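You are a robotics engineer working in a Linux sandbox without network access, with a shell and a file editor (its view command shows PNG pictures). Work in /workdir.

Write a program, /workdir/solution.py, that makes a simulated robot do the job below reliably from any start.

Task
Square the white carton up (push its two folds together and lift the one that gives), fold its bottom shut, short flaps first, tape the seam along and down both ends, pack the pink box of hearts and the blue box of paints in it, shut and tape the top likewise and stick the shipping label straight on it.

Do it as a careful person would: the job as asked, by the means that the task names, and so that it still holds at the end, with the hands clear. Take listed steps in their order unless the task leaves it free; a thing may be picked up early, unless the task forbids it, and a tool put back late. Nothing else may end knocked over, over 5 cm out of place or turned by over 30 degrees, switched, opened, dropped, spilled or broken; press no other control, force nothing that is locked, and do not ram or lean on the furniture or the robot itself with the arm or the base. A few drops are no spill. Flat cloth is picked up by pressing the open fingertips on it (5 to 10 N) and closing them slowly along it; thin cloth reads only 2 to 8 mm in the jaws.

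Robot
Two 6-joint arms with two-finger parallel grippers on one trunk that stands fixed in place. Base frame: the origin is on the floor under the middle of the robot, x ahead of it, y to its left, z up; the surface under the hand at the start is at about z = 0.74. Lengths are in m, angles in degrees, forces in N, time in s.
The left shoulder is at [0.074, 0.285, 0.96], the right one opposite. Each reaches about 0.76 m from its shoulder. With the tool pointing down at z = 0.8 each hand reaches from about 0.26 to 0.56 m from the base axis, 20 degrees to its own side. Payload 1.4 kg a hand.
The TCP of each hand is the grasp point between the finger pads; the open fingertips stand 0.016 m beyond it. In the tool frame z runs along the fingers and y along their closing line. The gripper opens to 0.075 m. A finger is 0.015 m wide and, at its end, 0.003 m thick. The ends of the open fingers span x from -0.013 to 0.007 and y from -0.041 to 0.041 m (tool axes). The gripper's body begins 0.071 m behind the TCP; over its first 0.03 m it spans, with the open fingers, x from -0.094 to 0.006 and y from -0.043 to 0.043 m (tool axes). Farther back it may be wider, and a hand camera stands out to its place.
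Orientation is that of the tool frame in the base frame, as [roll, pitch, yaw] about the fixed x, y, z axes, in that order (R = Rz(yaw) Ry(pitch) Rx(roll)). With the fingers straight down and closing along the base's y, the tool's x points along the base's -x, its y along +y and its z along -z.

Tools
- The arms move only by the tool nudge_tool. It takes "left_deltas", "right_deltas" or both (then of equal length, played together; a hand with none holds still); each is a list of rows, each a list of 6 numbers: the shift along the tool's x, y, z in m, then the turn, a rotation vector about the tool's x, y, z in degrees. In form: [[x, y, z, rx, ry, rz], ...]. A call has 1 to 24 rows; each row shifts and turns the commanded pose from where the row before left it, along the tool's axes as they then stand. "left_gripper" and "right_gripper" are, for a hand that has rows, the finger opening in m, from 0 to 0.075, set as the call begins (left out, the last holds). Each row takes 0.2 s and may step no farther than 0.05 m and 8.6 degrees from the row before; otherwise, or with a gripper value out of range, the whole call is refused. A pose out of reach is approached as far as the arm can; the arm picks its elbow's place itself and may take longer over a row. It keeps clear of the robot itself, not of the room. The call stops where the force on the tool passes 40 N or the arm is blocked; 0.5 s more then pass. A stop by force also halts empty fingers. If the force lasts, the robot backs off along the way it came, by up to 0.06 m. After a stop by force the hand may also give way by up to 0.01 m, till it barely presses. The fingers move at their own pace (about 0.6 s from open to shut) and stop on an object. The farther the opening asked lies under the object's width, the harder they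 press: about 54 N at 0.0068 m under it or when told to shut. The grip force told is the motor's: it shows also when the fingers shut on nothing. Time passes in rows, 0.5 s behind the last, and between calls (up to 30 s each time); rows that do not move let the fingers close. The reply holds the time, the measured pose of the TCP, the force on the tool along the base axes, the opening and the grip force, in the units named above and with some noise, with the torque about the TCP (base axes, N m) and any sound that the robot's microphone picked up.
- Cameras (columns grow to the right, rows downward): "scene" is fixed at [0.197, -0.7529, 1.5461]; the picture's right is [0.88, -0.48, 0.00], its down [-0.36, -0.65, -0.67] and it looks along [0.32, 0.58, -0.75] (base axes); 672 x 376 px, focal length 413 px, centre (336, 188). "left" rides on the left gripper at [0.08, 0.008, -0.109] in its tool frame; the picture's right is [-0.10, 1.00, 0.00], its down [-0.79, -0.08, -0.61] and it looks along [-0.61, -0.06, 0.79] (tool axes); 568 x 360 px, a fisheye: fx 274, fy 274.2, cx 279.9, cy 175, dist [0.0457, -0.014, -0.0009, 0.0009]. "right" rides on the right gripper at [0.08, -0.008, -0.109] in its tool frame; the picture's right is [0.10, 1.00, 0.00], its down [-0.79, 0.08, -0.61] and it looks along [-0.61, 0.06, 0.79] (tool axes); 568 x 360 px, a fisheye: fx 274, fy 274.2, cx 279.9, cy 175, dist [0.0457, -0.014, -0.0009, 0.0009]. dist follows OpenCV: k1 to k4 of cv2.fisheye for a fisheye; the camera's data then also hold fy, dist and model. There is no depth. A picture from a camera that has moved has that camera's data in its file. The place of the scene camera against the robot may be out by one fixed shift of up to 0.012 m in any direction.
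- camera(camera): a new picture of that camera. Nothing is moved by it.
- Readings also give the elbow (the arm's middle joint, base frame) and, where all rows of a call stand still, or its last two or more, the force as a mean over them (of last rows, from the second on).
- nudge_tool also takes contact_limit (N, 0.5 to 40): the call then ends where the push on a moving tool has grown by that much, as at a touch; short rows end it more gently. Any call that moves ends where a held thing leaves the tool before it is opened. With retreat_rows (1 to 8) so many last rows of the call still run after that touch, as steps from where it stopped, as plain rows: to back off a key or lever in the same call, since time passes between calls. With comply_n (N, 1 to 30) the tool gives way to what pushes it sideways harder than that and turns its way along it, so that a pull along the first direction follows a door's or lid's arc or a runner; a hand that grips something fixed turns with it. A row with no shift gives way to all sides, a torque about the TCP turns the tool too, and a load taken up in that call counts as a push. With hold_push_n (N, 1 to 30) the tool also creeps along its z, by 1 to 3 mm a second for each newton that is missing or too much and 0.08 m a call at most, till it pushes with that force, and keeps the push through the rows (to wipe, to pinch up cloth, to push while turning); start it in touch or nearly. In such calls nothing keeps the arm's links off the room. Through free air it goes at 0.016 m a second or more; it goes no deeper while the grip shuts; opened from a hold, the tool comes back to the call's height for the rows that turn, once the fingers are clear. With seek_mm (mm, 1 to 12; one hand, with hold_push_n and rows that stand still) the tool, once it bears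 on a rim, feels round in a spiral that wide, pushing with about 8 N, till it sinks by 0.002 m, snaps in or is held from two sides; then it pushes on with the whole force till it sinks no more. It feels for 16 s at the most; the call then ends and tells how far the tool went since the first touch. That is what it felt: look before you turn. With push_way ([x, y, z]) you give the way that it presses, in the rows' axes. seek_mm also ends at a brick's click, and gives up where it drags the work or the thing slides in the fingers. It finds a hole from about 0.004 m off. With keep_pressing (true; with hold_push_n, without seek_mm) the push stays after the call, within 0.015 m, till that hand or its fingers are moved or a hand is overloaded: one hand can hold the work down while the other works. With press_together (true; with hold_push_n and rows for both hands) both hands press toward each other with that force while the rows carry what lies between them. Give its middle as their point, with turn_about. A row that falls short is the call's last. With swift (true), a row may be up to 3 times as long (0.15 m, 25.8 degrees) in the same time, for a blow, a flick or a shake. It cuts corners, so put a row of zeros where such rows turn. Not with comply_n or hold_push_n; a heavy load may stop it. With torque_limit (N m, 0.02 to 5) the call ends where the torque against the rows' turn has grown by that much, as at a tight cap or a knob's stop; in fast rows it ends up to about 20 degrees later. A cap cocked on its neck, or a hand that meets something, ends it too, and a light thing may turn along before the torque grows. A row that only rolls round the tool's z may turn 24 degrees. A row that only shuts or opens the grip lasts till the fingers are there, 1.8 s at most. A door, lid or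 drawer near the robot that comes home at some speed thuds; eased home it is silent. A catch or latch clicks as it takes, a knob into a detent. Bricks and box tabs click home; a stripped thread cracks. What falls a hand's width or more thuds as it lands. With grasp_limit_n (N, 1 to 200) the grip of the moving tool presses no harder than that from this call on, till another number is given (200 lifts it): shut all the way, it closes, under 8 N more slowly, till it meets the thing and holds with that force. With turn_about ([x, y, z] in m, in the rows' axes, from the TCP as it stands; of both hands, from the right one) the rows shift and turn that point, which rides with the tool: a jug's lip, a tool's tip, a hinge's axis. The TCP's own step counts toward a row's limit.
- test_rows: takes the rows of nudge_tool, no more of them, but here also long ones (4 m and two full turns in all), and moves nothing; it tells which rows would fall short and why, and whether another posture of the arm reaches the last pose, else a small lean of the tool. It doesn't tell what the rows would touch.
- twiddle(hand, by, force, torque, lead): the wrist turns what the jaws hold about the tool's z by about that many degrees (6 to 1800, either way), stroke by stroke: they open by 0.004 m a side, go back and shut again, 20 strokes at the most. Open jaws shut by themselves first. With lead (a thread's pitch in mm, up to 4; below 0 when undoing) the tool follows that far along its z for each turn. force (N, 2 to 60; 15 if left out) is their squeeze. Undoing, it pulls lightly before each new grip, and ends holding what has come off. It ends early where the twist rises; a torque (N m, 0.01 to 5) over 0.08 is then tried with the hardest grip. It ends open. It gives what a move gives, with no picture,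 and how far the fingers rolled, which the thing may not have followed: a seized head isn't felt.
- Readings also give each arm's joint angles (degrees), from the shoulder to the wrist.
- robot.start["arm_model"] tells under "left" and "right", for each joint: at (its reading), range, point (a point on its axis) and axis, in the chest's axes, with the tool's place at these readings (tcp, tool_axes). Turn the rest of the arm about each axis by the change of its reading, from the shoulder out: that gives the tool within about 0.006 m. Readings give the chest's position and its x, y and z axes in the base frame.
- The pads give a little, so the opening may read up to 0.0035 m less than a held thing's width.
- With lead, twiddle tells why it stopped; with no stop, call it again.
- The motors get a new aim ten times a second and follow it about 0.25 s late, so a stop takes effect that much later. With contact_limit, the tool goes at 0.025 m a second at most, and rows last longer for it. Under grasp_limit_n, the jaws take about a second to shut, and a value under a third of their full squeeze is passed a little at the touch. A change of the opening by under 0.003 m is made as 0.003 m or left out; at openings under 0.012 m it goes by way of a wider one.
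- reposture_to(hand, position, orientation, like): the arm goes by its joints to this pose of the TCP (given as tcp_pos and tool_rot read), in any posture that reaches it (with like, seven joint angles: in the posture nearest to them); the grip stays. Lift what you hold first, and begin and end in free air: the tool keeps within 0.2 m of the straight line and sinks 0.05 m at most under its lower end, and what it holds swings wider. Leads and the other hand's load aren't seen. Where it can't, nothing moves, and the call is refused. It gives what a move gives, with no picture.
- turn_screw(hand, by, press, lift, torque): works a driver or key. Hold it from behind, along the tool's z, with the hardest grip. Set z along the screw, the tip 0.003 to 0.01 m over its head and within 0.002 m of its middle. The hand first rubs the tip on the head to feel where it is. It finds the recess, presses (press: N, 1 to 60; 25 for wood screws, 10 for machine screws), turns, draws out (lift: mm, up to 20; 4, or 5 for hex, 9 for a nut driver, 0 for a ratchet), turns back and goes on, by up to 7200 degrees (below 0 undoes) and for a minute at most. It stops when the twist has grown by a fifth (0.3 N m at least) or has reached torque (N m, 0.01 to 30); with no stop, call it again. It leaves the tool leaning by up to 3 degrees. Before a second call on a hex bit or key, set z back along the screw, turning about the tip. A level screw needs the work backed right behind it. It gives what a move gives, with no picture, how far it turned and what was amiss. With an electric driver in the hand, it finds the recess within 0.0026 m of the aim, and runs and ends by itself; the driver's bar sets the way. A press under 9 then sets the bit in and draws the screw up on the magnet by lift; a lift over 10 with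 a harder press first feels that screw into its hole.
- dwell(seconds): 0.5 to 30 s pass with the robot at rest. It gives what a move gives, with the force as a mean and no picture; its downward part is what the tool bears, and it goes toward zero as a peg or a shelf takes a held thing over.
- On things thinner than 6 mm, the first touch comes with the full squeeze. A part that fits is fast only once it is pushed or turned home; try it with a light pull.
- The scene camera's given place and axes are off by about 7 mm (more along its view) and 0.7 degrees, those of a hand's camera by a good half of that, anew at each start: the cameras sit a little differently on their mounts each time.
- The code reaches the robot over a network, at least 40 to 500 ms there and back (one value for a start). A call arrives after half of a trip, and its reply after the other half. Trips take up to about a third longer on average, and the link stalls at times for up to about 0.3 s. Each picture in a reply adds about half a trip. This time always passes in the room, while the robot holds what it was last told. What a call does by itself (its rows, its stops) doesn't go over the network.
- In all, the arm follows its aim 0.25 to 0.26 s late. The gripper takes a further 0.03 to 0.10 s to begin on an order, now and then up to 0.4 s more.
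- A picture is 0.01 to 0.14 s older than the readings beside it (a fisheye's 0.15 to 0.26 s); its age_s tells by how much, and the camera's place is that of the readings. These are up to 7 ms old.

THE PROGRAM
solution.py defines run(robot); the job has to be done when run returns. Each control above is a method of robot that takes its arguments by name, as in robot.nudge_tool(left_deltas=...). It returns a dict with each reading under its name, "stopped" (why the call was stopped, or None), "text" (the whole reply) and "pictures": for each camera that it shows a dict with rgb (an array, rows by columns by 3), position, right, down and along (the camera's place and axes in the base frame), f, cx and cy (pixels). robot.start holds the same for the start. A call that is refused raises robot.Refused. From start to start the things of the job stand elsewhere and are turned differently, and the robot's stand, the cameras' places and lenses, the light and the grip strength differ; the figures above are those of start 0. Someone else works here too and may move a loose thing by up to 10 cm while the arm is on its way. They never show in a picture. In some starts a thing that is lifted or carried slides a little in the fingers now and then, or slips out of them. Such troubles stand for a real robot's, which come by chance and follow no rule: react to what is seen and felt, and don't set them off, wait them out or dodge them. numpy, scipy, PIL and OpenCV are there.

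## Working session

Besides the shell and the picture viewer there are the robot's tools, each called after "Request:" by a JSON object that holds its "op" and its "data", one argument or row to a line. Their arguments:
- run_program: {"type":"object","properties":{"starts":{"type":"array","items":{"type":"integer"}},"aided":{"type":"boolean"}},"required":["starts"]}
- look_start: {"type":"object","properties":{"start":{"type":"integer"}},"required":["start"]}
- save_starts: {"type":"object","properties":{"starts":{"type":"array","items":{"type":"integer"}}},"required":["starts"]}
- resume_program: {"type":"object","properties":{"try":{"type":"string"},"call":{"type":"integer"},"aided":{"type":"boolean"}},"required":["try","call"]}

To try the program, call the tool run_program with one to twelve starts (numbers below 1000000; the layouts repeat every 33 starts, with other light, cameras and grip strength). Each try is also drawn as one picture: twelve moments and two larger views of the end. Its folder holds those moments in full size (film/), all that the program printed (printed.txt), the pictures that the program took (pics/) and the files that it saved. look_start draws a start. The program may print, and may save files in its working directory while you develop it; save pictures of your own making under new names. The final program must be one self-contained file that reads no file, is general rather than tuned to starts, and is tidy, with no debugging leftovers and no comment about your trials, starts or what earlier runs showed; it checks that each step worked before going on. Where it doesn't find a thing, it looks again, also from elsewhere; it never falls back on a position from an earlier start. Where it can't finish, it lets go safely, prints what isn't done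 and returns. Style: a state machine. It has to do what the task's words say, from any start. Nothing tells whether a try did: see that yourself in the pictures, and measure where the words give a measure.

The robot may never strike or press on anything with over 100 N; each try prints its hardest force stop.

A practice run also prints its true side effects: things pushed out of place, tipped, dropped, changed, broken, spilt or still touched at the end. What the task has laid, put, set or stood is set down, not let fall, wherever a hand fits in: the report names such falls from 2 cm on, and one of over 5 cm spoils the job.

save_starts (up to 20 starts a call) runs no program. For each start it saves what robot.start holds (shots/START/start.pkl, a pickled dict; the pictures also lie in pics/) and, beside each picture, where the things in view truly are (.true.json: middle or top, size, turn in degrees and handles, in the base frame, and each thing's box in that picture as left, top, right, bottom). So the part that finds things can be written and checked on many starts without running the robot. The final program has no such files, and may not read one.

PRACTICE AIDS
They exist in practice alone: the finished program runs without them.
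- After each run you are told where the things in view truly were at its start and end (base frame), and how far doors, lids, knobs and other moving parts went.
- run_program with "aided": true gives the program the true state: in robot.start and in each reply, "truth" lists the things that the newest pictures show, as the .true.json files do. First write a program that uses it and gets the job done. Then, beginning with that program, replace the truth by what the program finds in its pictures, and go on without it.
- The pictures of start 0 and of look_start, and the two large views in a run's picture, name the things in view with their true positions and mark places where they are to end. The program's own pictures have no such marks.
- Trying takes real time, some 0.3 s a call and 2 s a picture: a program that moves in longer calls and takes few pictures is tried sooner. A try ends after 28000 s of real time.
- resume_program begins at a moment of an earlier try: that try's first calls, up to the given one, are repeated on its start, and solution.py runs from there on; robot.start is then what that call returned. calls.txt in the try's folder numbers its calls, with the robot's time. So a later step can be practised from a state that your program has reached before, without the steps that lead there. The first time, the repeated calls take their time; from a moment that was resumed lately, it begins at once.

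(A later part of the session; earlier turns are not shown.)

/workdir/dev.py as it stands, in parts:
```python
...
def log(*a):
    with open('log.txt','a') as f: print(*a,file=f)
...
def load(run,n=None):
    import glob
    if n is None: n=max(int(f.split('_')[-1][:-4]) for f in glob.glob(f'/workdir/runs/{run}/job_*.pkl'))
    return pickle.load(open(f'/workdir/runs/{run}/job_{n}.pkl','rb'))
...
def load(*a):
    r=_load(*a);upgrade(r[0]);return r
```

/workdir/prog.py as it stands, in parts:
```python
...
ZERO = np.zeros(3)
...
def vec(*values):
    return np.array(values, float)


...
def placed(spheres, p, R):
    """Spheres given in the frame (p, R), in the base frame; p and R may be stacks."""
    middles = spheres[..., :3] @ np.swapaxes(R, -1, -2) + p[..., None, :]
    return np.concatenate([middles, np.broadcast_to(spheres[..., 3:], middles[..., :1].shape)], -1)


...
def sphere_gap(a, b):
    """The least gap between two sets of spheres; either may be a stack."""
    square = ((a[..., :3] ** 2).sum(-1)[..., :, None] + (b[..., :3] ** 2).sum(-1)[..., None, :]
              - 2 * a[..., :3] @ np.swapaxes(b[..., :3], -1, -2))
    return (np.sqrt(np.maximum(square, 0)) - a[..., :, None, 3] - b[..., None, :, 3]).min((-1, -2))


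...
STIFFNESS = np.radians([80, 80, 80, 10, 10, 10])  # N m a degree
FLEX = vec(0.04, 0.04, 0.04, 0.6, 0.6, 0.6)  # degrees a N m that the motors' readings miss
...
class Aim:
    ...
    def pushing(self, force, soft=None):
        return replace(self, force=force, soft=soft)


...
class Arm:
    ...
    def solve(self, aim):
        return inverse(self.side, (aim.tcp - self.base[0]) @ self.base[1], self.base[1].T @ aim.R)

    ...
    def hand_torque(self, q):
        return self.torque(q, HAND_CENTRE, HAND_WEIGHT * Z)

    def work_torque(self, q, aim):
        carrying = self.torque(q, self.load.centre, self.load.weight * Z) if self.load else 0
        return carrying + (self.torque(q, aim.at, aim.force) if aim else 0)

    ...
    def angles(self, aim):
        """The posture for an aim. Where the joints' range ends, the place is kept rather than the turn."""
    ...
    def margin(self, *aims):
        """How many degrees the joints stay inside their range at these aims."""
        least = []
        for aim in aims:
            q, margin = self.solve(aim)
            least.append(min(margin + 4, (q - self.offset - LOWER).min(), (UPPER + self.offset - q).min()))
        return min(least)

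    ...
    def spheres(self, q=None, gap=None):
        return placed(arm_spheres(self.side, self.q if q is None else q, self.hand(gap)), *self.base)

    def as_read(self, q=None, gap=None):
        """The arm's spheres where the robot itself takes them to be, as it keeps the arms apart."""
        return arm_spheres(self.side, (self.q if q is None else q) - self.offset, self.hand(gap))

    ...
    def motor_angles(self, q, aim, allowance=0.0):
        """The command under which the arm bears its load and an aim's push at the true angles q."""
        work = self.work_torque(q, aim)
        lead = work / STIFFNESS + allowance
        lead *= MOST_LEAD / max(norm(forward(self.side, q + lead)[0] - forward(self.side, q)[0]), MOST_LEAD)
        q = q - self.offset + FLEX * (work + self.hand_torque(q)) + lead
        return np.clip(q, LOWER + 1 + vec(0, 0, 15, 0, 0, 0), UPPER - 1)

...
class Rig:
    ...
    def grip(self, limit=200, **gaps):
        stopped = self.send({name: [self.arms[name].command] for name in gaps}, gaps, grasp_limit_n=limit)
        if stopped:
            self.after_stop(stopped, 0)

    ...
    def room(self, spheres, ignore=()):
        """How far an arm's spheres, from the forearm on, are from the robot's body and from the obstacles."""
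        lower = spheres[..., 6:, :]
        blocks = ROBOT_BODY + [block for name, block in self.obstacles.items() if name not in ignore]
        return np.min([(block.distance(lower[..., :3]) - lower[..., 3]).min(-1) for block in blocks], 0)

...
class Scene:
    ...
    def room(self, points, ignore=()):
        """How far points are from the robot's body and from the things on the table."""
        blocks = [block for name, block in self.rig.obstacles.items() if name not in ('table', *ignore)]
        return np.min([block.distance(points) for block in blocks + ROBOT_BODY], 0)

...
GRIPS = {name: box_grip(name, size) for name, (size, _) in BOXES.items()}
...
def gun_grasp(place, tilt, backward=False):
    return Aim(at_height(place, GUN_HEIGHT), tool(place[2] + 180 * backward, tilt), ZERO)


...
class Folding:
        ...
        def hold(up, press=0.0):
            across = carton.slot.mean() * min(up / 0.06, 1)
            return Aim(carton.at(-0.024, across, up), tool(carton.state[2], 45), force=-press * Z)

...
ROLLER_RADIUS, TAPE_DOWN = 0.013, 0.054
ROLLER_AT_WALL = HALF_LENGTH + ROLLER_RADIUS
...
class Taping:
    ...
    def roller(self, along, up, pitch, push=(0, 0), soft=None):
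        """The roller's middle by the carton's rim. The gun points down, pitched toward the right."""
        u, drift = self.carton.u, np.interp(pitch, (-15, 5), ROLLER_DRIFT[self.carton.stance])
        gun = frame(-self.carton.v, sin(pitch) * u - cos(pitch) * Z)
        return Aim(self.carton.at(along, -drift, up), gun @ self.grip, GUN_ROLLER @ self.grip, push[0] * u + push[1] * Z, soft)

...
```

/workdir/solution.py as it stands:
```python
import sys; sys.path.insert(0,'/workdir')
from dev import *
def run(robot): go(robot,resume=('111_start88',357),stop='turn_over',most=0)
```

```bash
cd /workdir && f() { W=200 ./lg $1 $2 $3 | grep -v "fit " | sed 's/; the commanded pose is now the measured one//; s/BW=[0-9]* //; s/Lb=[0-9]* //; s/Rb=[0-9]* //; s/Lt=[0-9]* //; s/Rt=[0-9]* //; s/roll:2558//' ; }; f 505 555 111_start86; echo; f 492 540 111_start94
```

```text
#506 up_right_wall:2564 r e[6 -2 2] 2d F[-11 -4 9] R1 g22 H[50 -15 11][-44 2 6] Bt=90 Ft=90 |530 -71 792 y-88 t90
#507  r e[-13 -1 -15] 5d F[-4 -2 5] R2 g22 H[50 -15 11][-44 3 6] Bt=90 Ft=90 |530 -71 792 y-88 t90
#508  r e[-15 0 -19] 5d F[-9 -4 10] R5 g22 L41/9 q[0 2 165 -78 88 14] c[0 1 166 -87 87 14] T[2 -1 -4] H[50 -14 11][-44 2 6] Bt=90 Ft=90 |530 -71 792 y-88 t90
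#509  r e[-7 0 -9] 2d F[-9 -4 11] R5 g22 L48/9 H[51 -14 11][-43 2 6] Bt=90 Ft=90 |530 -71 792 y-88 t90
#510  r e[3 -8 -1] 1d F[-4 4 5] R11 g22 L71/9 H[51 -15 11][-42 0 6] Bt=90 Ft=90 |530 -71 792 y-88 t90 >> ['heard: rip,snap,rip']
#511  r e[20 -8 19] 5d F[-9 2 6] R8 g22 L61/7 H[51 -15 11][-42 1 5] Bt=90 Ft=90 |530 -71 792 y-88 t90 >> ['heard: rip']
#512  r e[5 37 29] 9d F[-12 -6 8] R6 g22 L48/5 H[51 -12 11][-42 4 6] Bt=90 Ft=90 |530 -71 792 y-88 t90
#513  r e[13 17 19] 4d F[-8 -4 6] R6 g22 L46/5 H[51 -13 10][-42 2 4] Bt=90 Ft=90 |530 -71 792 y-88 t90
#514  r e[15 -3 11] 3d F[-7 -3 5] R7 g22 L54/5 H[51 -12 10][-43 4 4] Bt=90 Ft=90 |530 -71 792 y-88 t90
#515  r e[2 5 6] 1d F[-5 -2 3] R6 g22 L44/5 H[50 -13 10][-44 3 4] Bt=90 Ft=90 |530 -71 792 y-88 t90
#516  r e[-3 -2 -1] 1d F[-6 -3 -3] R7 g22 L51/6 H[53 -16 10][-41 0 5] Bt=90 Ft=90 |530 -71 792 y-88 t90 >> ['heard: snap,rip']
#517  r e[-1 7 0] 1d F[-8 -3 -2] R7 g22 L60/8 H[53 -17 9][-40 0 5] Bt=90 Ft=90 |530 -71 792 y-88 t90
#518 along_seam:2579 l e[-2 4 -3] 1d F[0 -1 -1] R4 g44 Bt=90 Ft=90 |530 -71 792 y-88 t90
#520 along_seam:2580 l e[-2 1 2] 0d F[1 0 -1] R2 g0 Bt=90 Ft=90 |530 -71 792 y-88 t90
#521  r e[0 1 0] 0d F[-7 -2 -3] R6 g22 L54/6 H[53 -17 9][-40 -1 5] Bt=90 Ft=90 |530 -71 792 y-88 t90 >> ['heard: rip']
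#522  r e[1 -1 1] 0d F[-6 0 -3] R6 g22 L43/3 H[53 -17 9][-40 -1 5] Bt=90 Ft=90 |530 -71 792 y-88 t90 >> ['heard: rip']
#523  r e[1 -2 2] 1d F[-5 1 -3] R6 g22 H[53 -17 9][-41 -1 5] Bt=90 Ft=90 |530 -71 792 y-88 t90 >> ['heard: rip,rip']
#524  r e[1 5 5] 2d F[-3 2 -4] R6 g22 H[53 -17 9][-41 -1 6] Bt=90 Ft=90 |530 -71 792 y-88 t90 >> ['heard: rip,rip']
#525  r e[0 6 7] 2d F[-2 3 -2] R5 g22 H[53 -15 9][-41 0 6] Bt=90 Ft=90 |530 -71 792 y-88 t90 >> ['heard: rip']
#526  r e[0 6 8] 2d F[-2 2 -3] R6 g22 H[53 -15 10][-41 0 6] Bt=90 Ft=90 |530 -71 792 y-88 t90
#528 down_left_wall:2586 l e[1 4 -1] 1d F[0 -1 -1] R1 g0 G40/40/35/38 Bt=90 Ft=90 |530 -71 792 y-88 t90
#529 down_left_wall:2587 l e[0 4 0] 0d F[0 -1 -1] R2 g0 G34/38/29/36 Bt=90 Ft=90 |530 -71 792 y-88 t90
#530 down_left_wall:2588 l e[-1 4 0] 1d F[1 -2 -7] R11 g0 L47/3 G31/35/21/24 Bt=90 Ft=90 |530 -71 792 y-88 t90
#531 down_left_wall:2589 l e[3 1 2] 0d F[0 0 -12] R10 g0 L79/9 G32/35/20/23 Bt=90 Ft=90 |530 -71 792 y-88 t90
#532  r e[2 1 0] 1d F[-2 3 0] R6 g22 H[52 -15 8][-42 0 4] G32/38/20/21 Bt=90 Ft=90 |530 -71 792 y-88 t90
#533  r e[0 4 -5] 2d F[-2 2 0] R6 g22 H[53 -15 8][-41 0 4] G37/34/23/21 Bt=90 Ft=90 |530 -71 792 y-88 t90
#534  r e[1 -1 21] 2d F[-2 2 2] R8 g22 H[53 -17 8][-40 -1 5] G50/43/39/31 Bt=90 Ft=90 |530 -71 792 y-88 t90
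#535  r e[1 0 14] 3d F[-2 2 1] R3 g22 H[53 -16 7][-40 1 3] G53/43/41/31 Bt=90 Ft=90 |530 -71 792 y-88 t90
#536  r e[2 -2 4] 2d F[-2 2 1] R6 g22 H[52 -15 6][-41 2 2] G58/42/46/31 Bt=90 Ft=90 |530 -71 792 y-88 t90
#537  r e[2 -2 -9] 0d F[-2 -1 2] R9 g22 H[52 -15 5][-41 2 2] Bt=90 Ft=90 |530 -71 792 y-88 t90 >> ['heard: rip']
#538  r e[1 -2 -5] 1d F[-2 -2 2] R11 g22 H[52 -16 5][-42 2 2] Bt=90 Ft=90 |530 -71 792 y-88 t90
#539  r e[-5 -2 11] 3d F[-1 -2 2] R3 g22 H[52 -17 6][-41 -1 3] Bt=90 Ft=90 |530 -71 792 y-88 t90 >> ['heard: rip']
#540  r e[-2 -2 10] 2d F[-1 -2 2] R3 g22 H[52 -18 6][-41 0 2] Bt=90 Ft=90 |530 -71 792 y-88 t90 >> ['heard: rip']
#541  r e[-1 -2 2] 1d F[-1 -2 2] R4 g22 H[52 -17 6][-42 -1 3] Bt=90 Ft=90 |530 -71 792 y-88 t90 >> ['heard: snap,rip']
#542  r e[0 4 10] 1d F[-2 3 1] R5 g22 H[54 -17 6][-39 -1 3] Bt=90 Ft=90 |530 -71 792 y-88 t90
#543 down_left_wall:2602 l e[1 5 -1] 1d F[0 -1 -1] R1 g0 Bt=90 Ft=90 |529 -70 792 y-88 t90
#545 down_left_wall:2603 l e[-1 0 -3] 1d F[0 0 1] R1 g0 Bt=90 Ft=90 |529 -70 792 y-88 t90
#546 cut:2609 r e[11 2 -1] 1d F[-3 1 4] R6 g22 H[53 -13 7][-41 2 3] Bt=90 Ft=90 |529 -71 792 y-88 t90
#547 cut:2612 r e[9 0 -6] 1d F[-3 1 3] R6 g22 H[55 -14 9][-39 2 5] Bt=90 Ft=90 |529 -71 792 y-88 t90
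#548 cut:2612 r e[11 -5 -3] 2d F[-4 1 5] R5 g22 L40/4 H[53 -13 6][-41 3 2] Bt=90 Ft=90 |529 -71 792 y-88 t90 >> ['heard: snap']
#551 put:1791 r e[-7 1 4] 1d F[1 1 -2] R6 g22 H[60 -11 6][-33 5 -2]  |529 -71 792 y-88 t90
#552 go:1747 r e[-1 1 7] 1d F[1 0 -2] R3 g22 H[59 -12 5][-35 4 -2]  |529 -71 792 y-88 t90
#553 go:1747 r e[-1 0 6] 1d F[1 0 -4] R4 g22 H[61 -12 5][-33 5 -3]  |529 -71 792 y-88 t90
#554 go:1747 r e[8 4 9] 3d F[0 -1 -8] R1 g22 H[60 -11 4][-33 5 -3]  |529 -71 792 y-88 t90
#555 go:1747 r e[7 4 4] 3d F[0 -1 -7] R4 g22  |529 -71 792 y-88 t90

#493 up_right_wall:2564 r e[0 0 -2] 0d F[-1 0 0] R1 g22 H[44 -19 -3][-49 -1 0] Bt=90 Ft=90 |521 -77 792 y-89 t90
#494  r e[-22 0 -23] 6d F[-2 -1 3] R1 g22 q[-1 9 165 -80 90 17] c[-1 9 164 -87 91 17] T[0 0 -1] H[45 -17 -3][-48 -1 0] Bt=90 Ft=90 |521 -77 792 y-89 t90
#495  r e[-13 0 -12] 3d F[-1 0 1] R6 g22 L50/6 H[46 -18 -3][-48 -1 0] Bt=90 Ft=90 |521 -77 792 y-89 t90
#496  r e[-3 1 -3] 1d F[-4 -1 4] R6 g22 L50/6 H[45 -19 -3][-48 -1 -1] Bt=90 Ft=90 |521 -77 792 y-89 t90
#497  r e[9 -7 10] 3d F[2 7 -2] R8 g22 L63/7 H[45 -18 -2][-49 -1 0] Bt=90 Ft=90 |521 -77 792 y-89 t90 >> ['heard: rip']
#498  r e[17 -7 19] 5d F[-4 4 2] R9 g22 L61/8 H[44 -18 -3][-49 0 0] Bt=90 Ft=90 |521 -77 792 y-89 t90 >> ['heard: rip']
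#499  r e[3 40 33] 10d F[-7 -3 4] R7 g22 L48/5 H[46 -15 -2][-49 2 0] Bt=90 Ft=90 |521 -77 792 y-89 t90 >> ['heard: rip']
#500  r e[10 12 17] 4d F[1 1 -2] R5 g22 L48/4 H[45 -17 -2][-49 1 1] Bt=90 Ft=90 |521 -77 792 y-89 t90
#501  r e[12 3 14] 3d F[3 1 -3] R8 g22 L53/4 H[45 -15 -2][-49 2 1] Bt=90 Ft=90 |521 -77 792 y-89 t90
#502  r e[2 2 1] 0d F[1 1 -2] R6 g22 L41/5 H[45 -17 -2][-49 0 0] Bt=90 Ft=90 |521 -77 792 y-89 t90
#503  r e[0 -5 -5] 1d F[-2 -1 -7] R6 g22 L57/7 H[49 -18 -5][-45 -2 0] Bt=90 Ft=90 |521 -77 792 y-89 t90 >> ['heard: snap,rip']
#504  r e[2 7 -4] 2d F[-3 -1 -8] R6 g22 L69/10 H[49 -19 -4][-45 -3 0] Bt=90 Ft=90 |521 -77 792 y-89 t90
#505 along_seam:2579 l e[-1 1 -2] 1d F[0 0 0] R4 g44 Bt=90 Ft=90 |521 -77 792 y-89 t90
#507 along_seam:2580 l e[-1 -1 1] 0d F[1 0 -1] R3 g0 Bt=90 Ft=90 |521 -77 792 y-89 t90
#508  r e[1 4 -3] 0d F[0 0 -10] R6 g22 L57/8 H[51 -19 -4][-43 -3 2] Bt=90 Ft=90 |521 -77 792 y-89 t90 >> ['heard: rip']
#509  r e[0 -2 -2] 1d F[0 1 -11] R8 g22 L46/6 H[51 -19 -3][-42 -4 2] Bt=90 Ft=90 |521 -77 792 y-89 t90 >> ['heard: rip']
#510  r e[0 -5 0] 1d F[0 1 -10] R6 g22 H[52 -20 -1][-42 -3 3] Bt=90 Ft=90 |521 -77 792 y-89 t90 >> ['heard: rip,rip']
#511  r e[0 0 2] 0d F[0 1 -10] R7 g22 H[53 -19 0][-41 -3 5] Bt=90 Ft=90 |521 -77 792 y-89 t90 >> ['heard: rip,rip']
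#512  r e[0 2 4] 0d F[0 0 -6] R5 g22 H[53 -19 1][-40 -2 6] Bt=90 Ft=90 |521 -77 792 y-89 t90 >> ['heard: rip']
#513  r e[0 2 5] 1d F[0 0 -6] R6 g22 H[55 -18 1][-39 -2 7] Bt=90 Ft=90 |521 -77 792 y-89 t90
#515 down_left_wall:2586 l e[-1 0 -3] 0d F[0 0 1] R2 g0 Bt=90 Ft=90 |521 -77 792 y-89 t90
#516 down_left_wall:2587 l e[-1 2 -2] 0d F[0 0 0] R2 g0 Bt=90 Ft=90 |521 -77 792 y-89 t90
#517 down_left_wall:2588 l e[-2 2 0] 1d F[1 -1 -6] R10 g0 L45/3 G37/43/28/32 Bt=90 Ft=90 |521 -77 792 y-89 t90
#518 down_left_wall:2589 l e[0 -1 1] 0d F[1 1 -11] R11 g0 L81/7 G38/43/26/29 Bt=90 Ft=90 |521 -77 792 y-89 t90
#519  r e[0 -1 -1] 0d F[0 0 -3] R8 g22 H[55 -17 1][-39 -1 6] G39/43/27/27 Bt=90 Ft=90 |521 -77 792 y-89 t90
#520  r e[-3 4 -6] 2d F[1 -1 -3] R6 g22 H[54 -16 0][-40 -1 6] G44/46/27/28 Bt=90 Ft=90 |521 -77 792 y-89 t90
#521  r e[-3 -3 12] 1d F[0 -1 0] R7 g22 H[55 -18 1][-38 -1 6] Bt=90 Ft=90 |521 -77 792 y-89 t90
#522  r e[0 -3 8] 1d F[0 0 0] R8 g22 H[55 -17 -1][-39 -1 6] Bt=90 Ft=90 |521 -77 792 y-89 t90
#523  r e[-1 -2 1] 1d F[0 -1 0] R4 g22 H[55 -18 1][-38 0 6] Bt=90 Ft=90 |521 -77 792 y-89 t90
#524  r e[3 -5 -7] 2d F[0 -3 0] R9 g22 H[53 -16 -2][-41 1 3] Bt=90 Ft=90 |521 -77 792 y-89 t90 >> ['heard: rip']
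#525  r e[1 -6 -10] 1d F[0 -6 0] R10 g22 L43/7 H[53 -17 -3][-40 0 4] Bt=90 Ft=90 |521 -77 792 y-89 t90 >> ['heard: rip']
#526  r e[-1 -6 4] 1d F[0 -6 -1] R3 g22 H[52 -17 -2][-41 -1 3] Bt=90 Ft=90 |521 -77 792 y-89 t90
#527  r e[1 -5 7] 1d F[0 -6 -1] R4 g22 H[53 -18 -3][-41 -1 3] Bt=90 Ft=90 |521 -77 792 y-89 t90
#528  r e[1 -5 -1] 0d F[0 -6 -1] R4 g22 H[53 -18 -2][-40 -1 3] Bt=90 Ft=90 |521 -77 792 y-89 t90 >> ['heard: snap,rip']
#529  r e[-1 0 2] 0d F[0 -1 -1] R9 g22 H[54 -17 -1][-40 -1 5] Bt=90 Ft=90 |521 -77 792 y-89 t90
#530 down_left_wall:2602 l e[1 3 -6] 1d F[0 0 2] R1 g0 Bt=90 Ft=90 |520 -77 792 y-89 t90
#531 down_left_wall:2603 l e[-1 -1 1] 0d F[1 0 -1] R3 g0 Bt=90 Ft=90 |520 -77 792 y-89 t90
#532 cut:2609 r e[-1 -1 -2] 1d F[0 0 0] R6 g22 H[51 -18 -2][-43 -2 3] Bt=90 Ft=90 |520 -81 792 y-89 t90
#533 cut:2612 r e[-2 -2 -5] 1d F[0 0 0] R6 g22 L45/3 H[51 -18 -1][-42 -1 4] Bt=90 Ft=90 |520 -81 792 y-89 t90
#534 cut:2612 r e[2 3 -2] 0d F[0 0 0] R6 g22 L44/3 H[53 -17 -3][-40 0 3] Bt=90 Ft=90 |520 -81 792 y-89 t90 >> ['heard: snap']
#537 put:1791 r e[0 0 3] 0d F[0 0 -2] R6 g22 H[53 -21 0][-41 -5 1]  |520 -81 792 y-89 t90
#538 go:1747 r e[-1 2 1] 0d F[0 0 -1] R3 g22 H[52 -21 0][-42 -5 1]  |520 -81 792 y-89 t90
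#539 go:1747 r e[0 0 1] 0d F[0 0 -1] R5 g22 H[52 -21 0][-42 -6 1]  |520 -81 792 y-89 t90
#540 go:1747 r e[3 1 7] 1d F[0 -1 -4] R2 g22 H[52 -21 0][-42 -6 1]  |520 -81 792 y-89 t90
```

View /workdir/v/a.png

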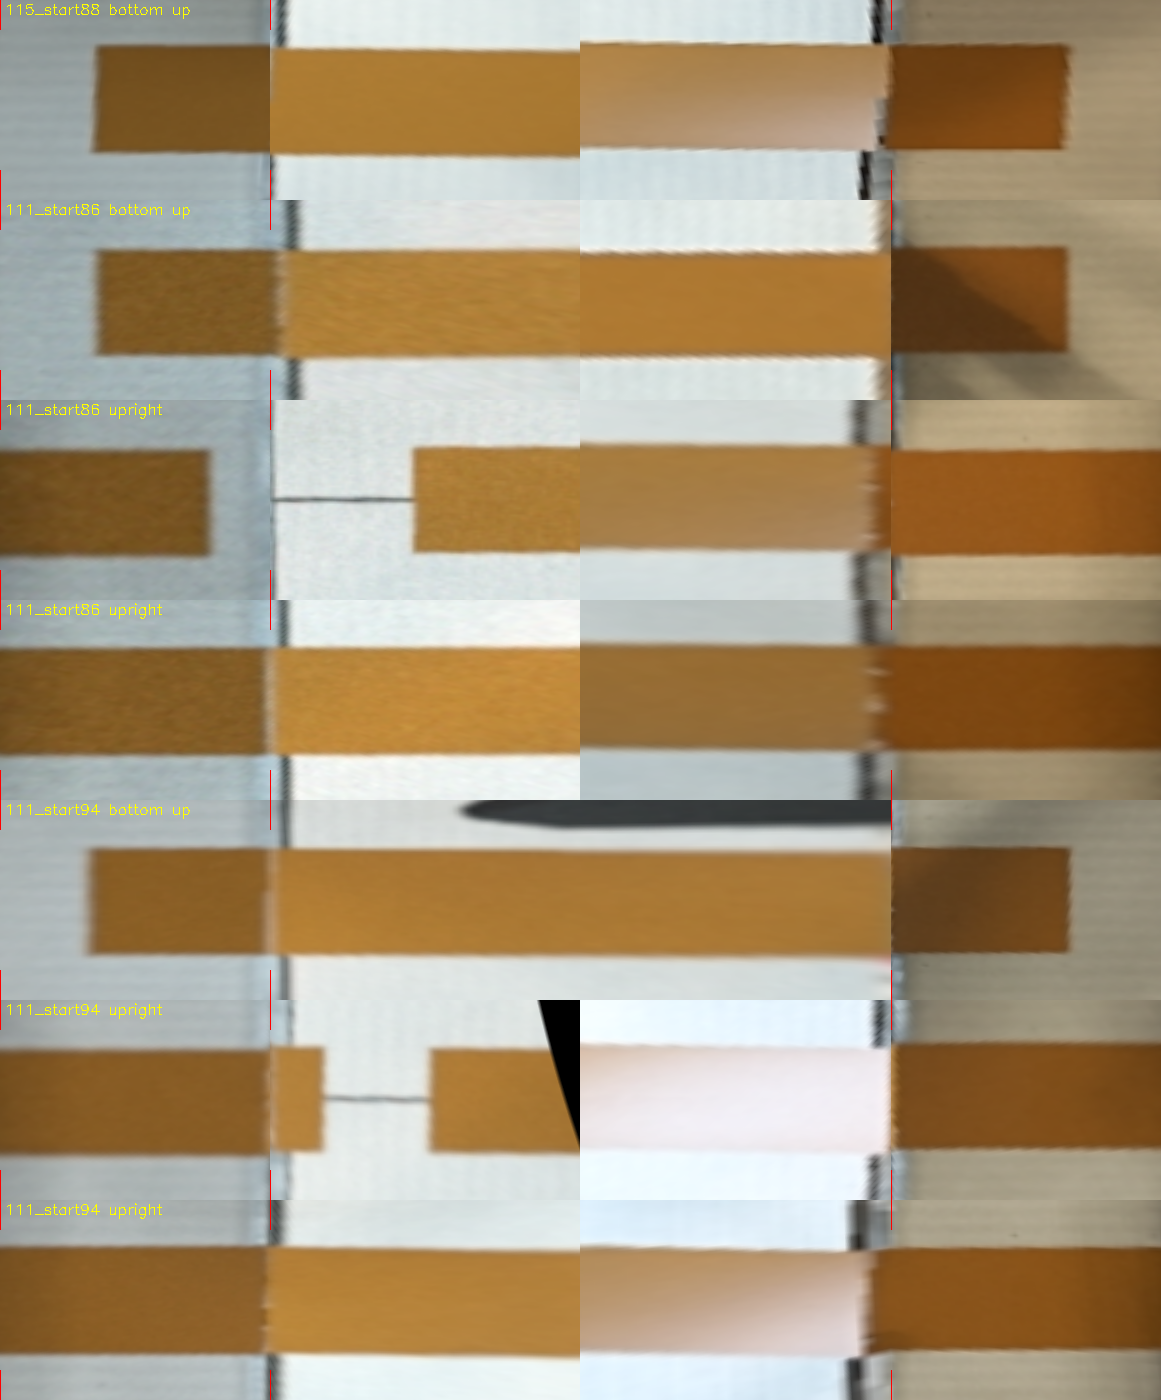

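```bash
cd /workdir && for d in runs/111_start*; do echo $d; grep -E "up_right_wall|along_seam|<genexpr>/roll" $d/log.txt | grep " r e" | awk '{match($0,/r e\[[^]]*\]/); e=substr($0,RSTART+3,RLENGTH-3); s=($0 ~ /snap/)?"SNAP":""; if ($0 ~ /lay\/up_right/) {printf "\n   "; k=0}; k++; if (k<=11) printf "%s%s", e, s} END {print ""}'; done
```

```text
runs/111_start84

   [3 1 1][2 1 -2][3 2 6][0 -1 0][0 -3 -1][1 -3 -1][-1 -2 -3][0 1 0][7 2 12][-1 8 -2][-1 -1 -3]
   [4 1 1][3 1 0][1 1 0][4 0 2][1 -3 -1][1 -4 -2][1 -3 -2][-2 0 -1][5 3 7][-8 7 -4][-2 -6 -5]
runs/111_start86

   [6 -2 3][5 -1 0][2 0 1][5 0 6][1 -7 -4][2 -8 -2][2 -7 -2][0 0 -1][7 3 11][-3 6 -4][-3 -1 -4]
   [6 -2 2][-13 -1 -15][-15 0 -19][-7 0 -9][3 -8 -1]SNAP[20 -8 19][5 37 29][13 17 19][15 -3 11][2 5 6][-3 -2 -1]SNAP
   [2 -1 -2][-15 -1 -17][-15 1 -17][-8 -2 -14][4 -11 -3]SNAP[21 -11 23][3 34 27][12 15 17][16 2 16][4 4 5][-4 -4 -3]
runs/111_start87

   [2 0 0][1 -3 0][2 0 1][0 -1 1][-1 -6 -5][-1 -6 -4][0 -5 -2][-1 1 3][4 5 11][-2 6 -2][-1 -6 -5]
   [-2 -1 -2][-24 -2 -28][-18 -1 -20][-7 0 -8][5 -8 3][15 -8 20][4 32 30][14 16 23][16 3 23][2 2 2][2 -5 -4]
runs/111_start88

   [-11 1 -14]
   [-3 1 -2]
runs/111_start91

   [-2 0 -1][-3 -1 -7][2 0 4][4 -1 7][1 -3 2][0 -2 2][-1 -2 0][0 1 2][5 3 14][-3 6 -8][0 -4 -4]
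   [-5 0 -6][-5 2 -5][8 -1 7][1 -1 2][1 -5 1][1 -5 0][0 -4 -1][0 1 4][5 3 12][-6 7 -5][-1 -1 -4]
runs/111_start92

   [0 2 -1][-3 -1 -4][2 0 5][3 0 3][1 -3 -1][1 -3 -1][0 -3 0][-1 1 2][5 1 11][-5 8 -6][-3 -3 -4]
   [1 -1 0][-13 0 -12][-3 -3 0][4 0 6][6 -6 3][5 -6 3][5 -6 3][3 10 12][6 1 10][-6 4 -9][-1 -3 -4]
runs/111_start93

   [-1 1 3][-1 -1 -2][3 0 7][1 0 2][-2 -3 -2][0 -2 -2][0 -2 -1][1 8 9][4 2 8][-5 4 -3][1 -4 -6]
   [-2 -1 0][-3 -1 -4][5 -1 7][3 1 2][2 -7 0][0 -8 -1][0 -8 1][-1 1 2][7 3 11][-3 6 -7][1 -1 -2]
runs/111_start94

   [-1 -1 1][-2 -1 -1][0 -1 3][2 -1 3][1 -3 -1][1 -3 0][-1 -3 -1][0 10 9][7 0 11][-2 5 -2][-2 -5 -6]
   [0 0 -2][-22 0 -23][-13 0 -12][-3 1 -3][9 -7 10][17 -7 19][3 40 33][10 12 17][12 3 14][2 2 1][0 -5 -5]SNAP
   [-2 2 2][-11 2 -9][-1 -1 2][5 0 6][7 -5 5][5 -5 3][2 28 23][4 21 14][6 -1 6][-3 2 -7][0 -6 -6]
runs/111_start95

   [-1 -2 -2][-2 -3 -2][0 -2 -1][3 0 5][-1 -2 -1][-1 -1 0][0 -1 -1][0 0 0][5 3 12][-4 5 -3][-1 -3 -3]
   [-4 0 -4][-2 -2 -4][2 0 3][3 -1 2][0 -3 0][1 -3 1][0 -3 0][-1 0 1][6 2 11][-5 6 -4][-1 -1 -3]
runs/111_start96

   [0 -1 2][0 -3 -1][2 -1 3][1 -1 3][0 -4 -2][-1 -4 -3][-1 -3 -2][-2 0 0][6 6 17][-1 7 -1][-1 -2 -3]
   [0 0 1][-5 1 -4][0 -1 -1][4 -1 6][1 -5 2][2 -5 1][2 -5 0][0 1 0][3 4 10][-5 5 -3][-1 -5 -4]
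runs/111_start97

   [3 -1 3][3 -1 1][2 -1 1][1 -1 0][-2 -5 -4][-2 -5 -6][-2 -4 -3][0 4 5][5 4 12][-8 5 -6][-1 -4 -5]
   [-4 0 -3][-13 0 -14][-7 0 -5][-2 0 -1][11 -6 9]SNAP[12 -7 10][-2 38 22][7 19 15]SNAP[9 -2 8][0 4 -2][1 -3 -4]
runs/111_start98

   [-1 1 1][-2 0 -4][2 1 4][3 1 6][1 -4 -2][2 -3 0][1 -4 -1][0 7 8][6 1 12][-6 5 -9][-2 -3 -8]
   [-1 -2 0][-9 -1 -9][3 -1 3][8 0 10][4 -5 2][4 -5 1][2 -5 2][2 8 9][5 1 9][-6 4 -7][-3 -2 -6]
```

```bash
cd /workdir && grep -n "def closing_place" -A14 src/i_opening.py; grep -n "def gun_grasp" -A10 src/*.py; grep -n "def refine" -A16 src/*.py; cat > t61.py <<'E'
from dev import *
import glob,re
def terms(self):
    left, right, wall = self.left, self.right, ROLLER_AT_WALL
    alone = [self.roller(*pose) for pose in ((wall + 0.02, -0.06, -15), (0.06, 0.015, -12), (-0.06, 0.015, 40),(-0.14, -0.05, 26))]
    crossed = [self.roller(-0.1, 0.012, self.pitch, (-1, -6)), self.roller(-wall - 0.004, -0.016, self.pitch),self.roller(0.008 - wall, -TAPE_DOWN, self.pitch, (5, -1.5))]
    rights, lefts = ([arm.angles(aim) for aim in aims] for arm, aims in ((right, crossed), (left, [self.hold])))
    rights += [right.motor_angles(q, aim) + right.offset for q, aim in zip(rights, crossed)]
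    lefts += [left.motor_angles(lefts[0], self.hold.pushing(-13 * Z)) + left.offset]
    taper = right.as_read(np.array(rights), 0.022)
    gun = np.array([placed(GRIPS['gun'].load.spheres, aim.tcp, aim.R @ self.grip.T) for aim in crossed])
    return vec(right.margin(*alone)/4,right.margin(*crossed) / 4, left.margin(self.hold) / 4,
                (sphere_gap(left.as_read(np.array(lefts), 0)[:, None], taper).min() + 0.004) / 0.012,
                sphere_gap(left.spheres(lefts[0], 0), gun).min() / 0.012,
                (self.rig.room(taper, ['carton', 'gun']).min() + 0.022) / 0.012,
                (self.rig.room(gun, ['carton', 'gun']).min() + 0.005) / 0.008)
def low(t):
    a=t.right;g=t.roller(ROLLER_AT_WALL+0.025,-0.068,-15);q=a.solve(g)[0];w=a.work_torque(q,g)
    return q-a.offset+FLEX*(w+a.hand_torque(q))+w/STIFFNESS
if __name__=='__main__':
  for d in sorted(glob.glob('runs/111_*')):
    ns=[int(l.split()[1][1:]) for l in open(d+'/log.txt') if l.startswith('==') and l.split()[-1]=='tape']
    for n in ns:
        job,st,T=load(d[5:],n)
        t=job.taping
        if job.scene.carton.stance!='upright': continue
        o=[]
        for ds in (0,-4,4):
            u=copy(t);u.slant+=ds;u.grip=gun_grasp(ZERO,u.slant,True).R;o.append(low(u)[2:4].round(0))
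        print(d[9:],job.scene.carton.state[:3],'slant %.0f'%t.slant,*o,terms(t).round(1))
E
python3 t61.py
```

```text
34:    def closing_place(self, stance):
35-        """Where both arms can fold and tape; nearer the robot, that is farther to the right."""
36-        x = self.scene.depth_of_work(vec(0.22, 0.16), -0.08, max(0.445, self.scene.front + 0.085))
37-        return vec(x, 0.35 * (x - 0.45) - (0.078 if stance == 'upright' else 0.06), 90 * (x - 0.45) - 86.5)
38-
39-    def turning_place(self):
40-        return vec(self.scene.depth_of_work(vec(0.22, 0.26), 0, max(0.43, self.scene.front + 0.11)), 0, -90)
41-
42-    def packing_place(self):
43-        return vec(max(0.38, self.scene.front + 0.065), 0.02, -90)
44-
45-    def presses(self, arm, points):
46-        """Fingertips on the sheet at these points, as upright as the arm's reach allows, or None."""
47-        for lean in (5, 11, 17, 22):
48-            aims = [Aim(point, arm.leaning(point, lean)) for point in points]
src/h_carrying.py:218:def gun_grasp(place, tilt, backward=False):
src/h_carrying.py-219-    return Aim(at_height(place, GUN_HEIGHT), tool(place[2] + 180 * backward, tilt), ZERO)
src/h_carrying.py-220-
src/h_carrying.py-221-
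src/h_carrying.py-222-def carried(aim, p, R):
src/h_carrying.py-223-    """An aim in a thing's own frame, when the thing has this pose."""
src/h_carrying.py-224-    return replace(aim, p=p + R @ aim.p, R=R @ aim.R)
src/h_carrying.py-225-
src/h_carrying.py-226-
src/h_carrying.py-227-def clash_with_gun(held):
src/h_carrying.py-228-    """The cost of a hand's nearness to the roll, the nose and the side plate, for a grasp in the gun's frame."""
src/a_geometry.py:119:def refine(cost, start, low, high, random):
src/a_geometry.py-120-    """The values between two bounds that cost least, sought by ever narrower random trials, and their cost."""
src/a_geometry.py-121-    best, spread = start, (high - low) / 6
src/a_geometry.py-122-    for _ in range(14):
src/a_geometry.py-123-        trials = np.vstack([best, np.clip(best + spread * random.normal(size=(40, len(start))), low, high)])
src/a_geometry.py-124-        costs = [cost(trial) for trial in trials]
src/a_geometry.py-125-        elite = trials[np.argsort(costs)[:7]]
src/a_geometry.py-126-        best, spread = elite[0], 0.65 * spread + 0.35 * elite.std(0)
src/a_geometry.py-127-    return best, min(costs)
src/a_geometry.py-128-
src/a_geometry.py-129-
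src/a_geometry.py-130-def beads(start, end, radius, count):
src/a_geometry.py-131-    """A row of spheres (x, y, z, radius)."""
src/a_geometry.py-132-    return np.c_[np.linspace(start, end, count), np.full(count, radius)]
src/a_geometry.py-133-
src/a_geometry.py-134-
src/a_geometry.py-135-def placed(spheres, p, R):
start84 [  0.441  -0.073 -84.456] slant -5 [159. -72.] [156. -61.] [161. -83.] [ 3.8  3.  15.2 -0.5  3.7  2.   3.2]
start86 [  0.452  -0.073 -88.771] slant 1 [165. -91.] [163. -79.] [ 166. -104.] [ 2.1  2.1  6.3 -0.   3.   4.1  3.2]
start86 [  0.451  -0.069 -88.118] slant 1 [164. -91.] [162. -79.] [ 166. -103.] [ 2.1  2.1 14.  -0.4  3.8  3.9  3.2]
start87 [  0.45   -0.07  -89.881] slant 4 [162. -93.] [161. -82.] [ 163. -105.] [ 1.5  1.5 10.8 -0.8  3.1  3.1  3.2]
start91 [  0.448  -0.078 -87.47 ] slant 2 [162. -87.] [160. -75.] [163. -98.] [ 3.1  3.1 12.5 -0.6  3.3  2.8  3.2]
start92 [  0.449  -0.068 -87.163] slant 2 [161. -89.] [159. -78.] [ 162. -101.] [ 2.5  2.5 13.3 -0.2  3.5  2.9  3.2]
start93 [  0.438  -0.077 -88.818] slant -1 [165. -84.] [163. -72.] [167. -96.] [ 2.3  2.3 13.7  0.5  3.4  2.3  3.2]
start94 [  0.448  -0.073 -89.359] slant 3 [163. -92.] [162. -80.] [ 164. -104.] [ 1.8  1.8 11.7  0.2  3.2  2.8  3.2]
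start94 [  0.449  -0.079 -87.616] slant 2 [161. -88.] [159. -77.] [ 162. -100.] [ 2.7  2.7 11.8 -0.   3.3  2.8  3.2]
start95 [  0.445  -0.074 -85.79 ] slant 0 [161. -85.] [159. -74.] [163. -97.] [ 3.3  3.3 13.6  0.1  3.6  2.8  3.2]
start96 [  0.45   -0.077 -87.248] slant 1 [160. -87.] [159. -76.] [162. -98.] [ 3.   2.9 12.1 -0.4  3.2  3.4  3.2]
start97 [  0.449  -0.074 -88.217] slant 2 [163. -90.] [162. -78.] [ 164. -101.] [ 2.4  2.4 12.6 -1.   3.4  4.   3.2]
start98 [  0.451  -0.075 -87.221] slant 1 [161. -88.] [159. -77.] [ 163. -100.] [ 2.8  2.8 13.  -0.5  3.7  3.7  3.2]
```

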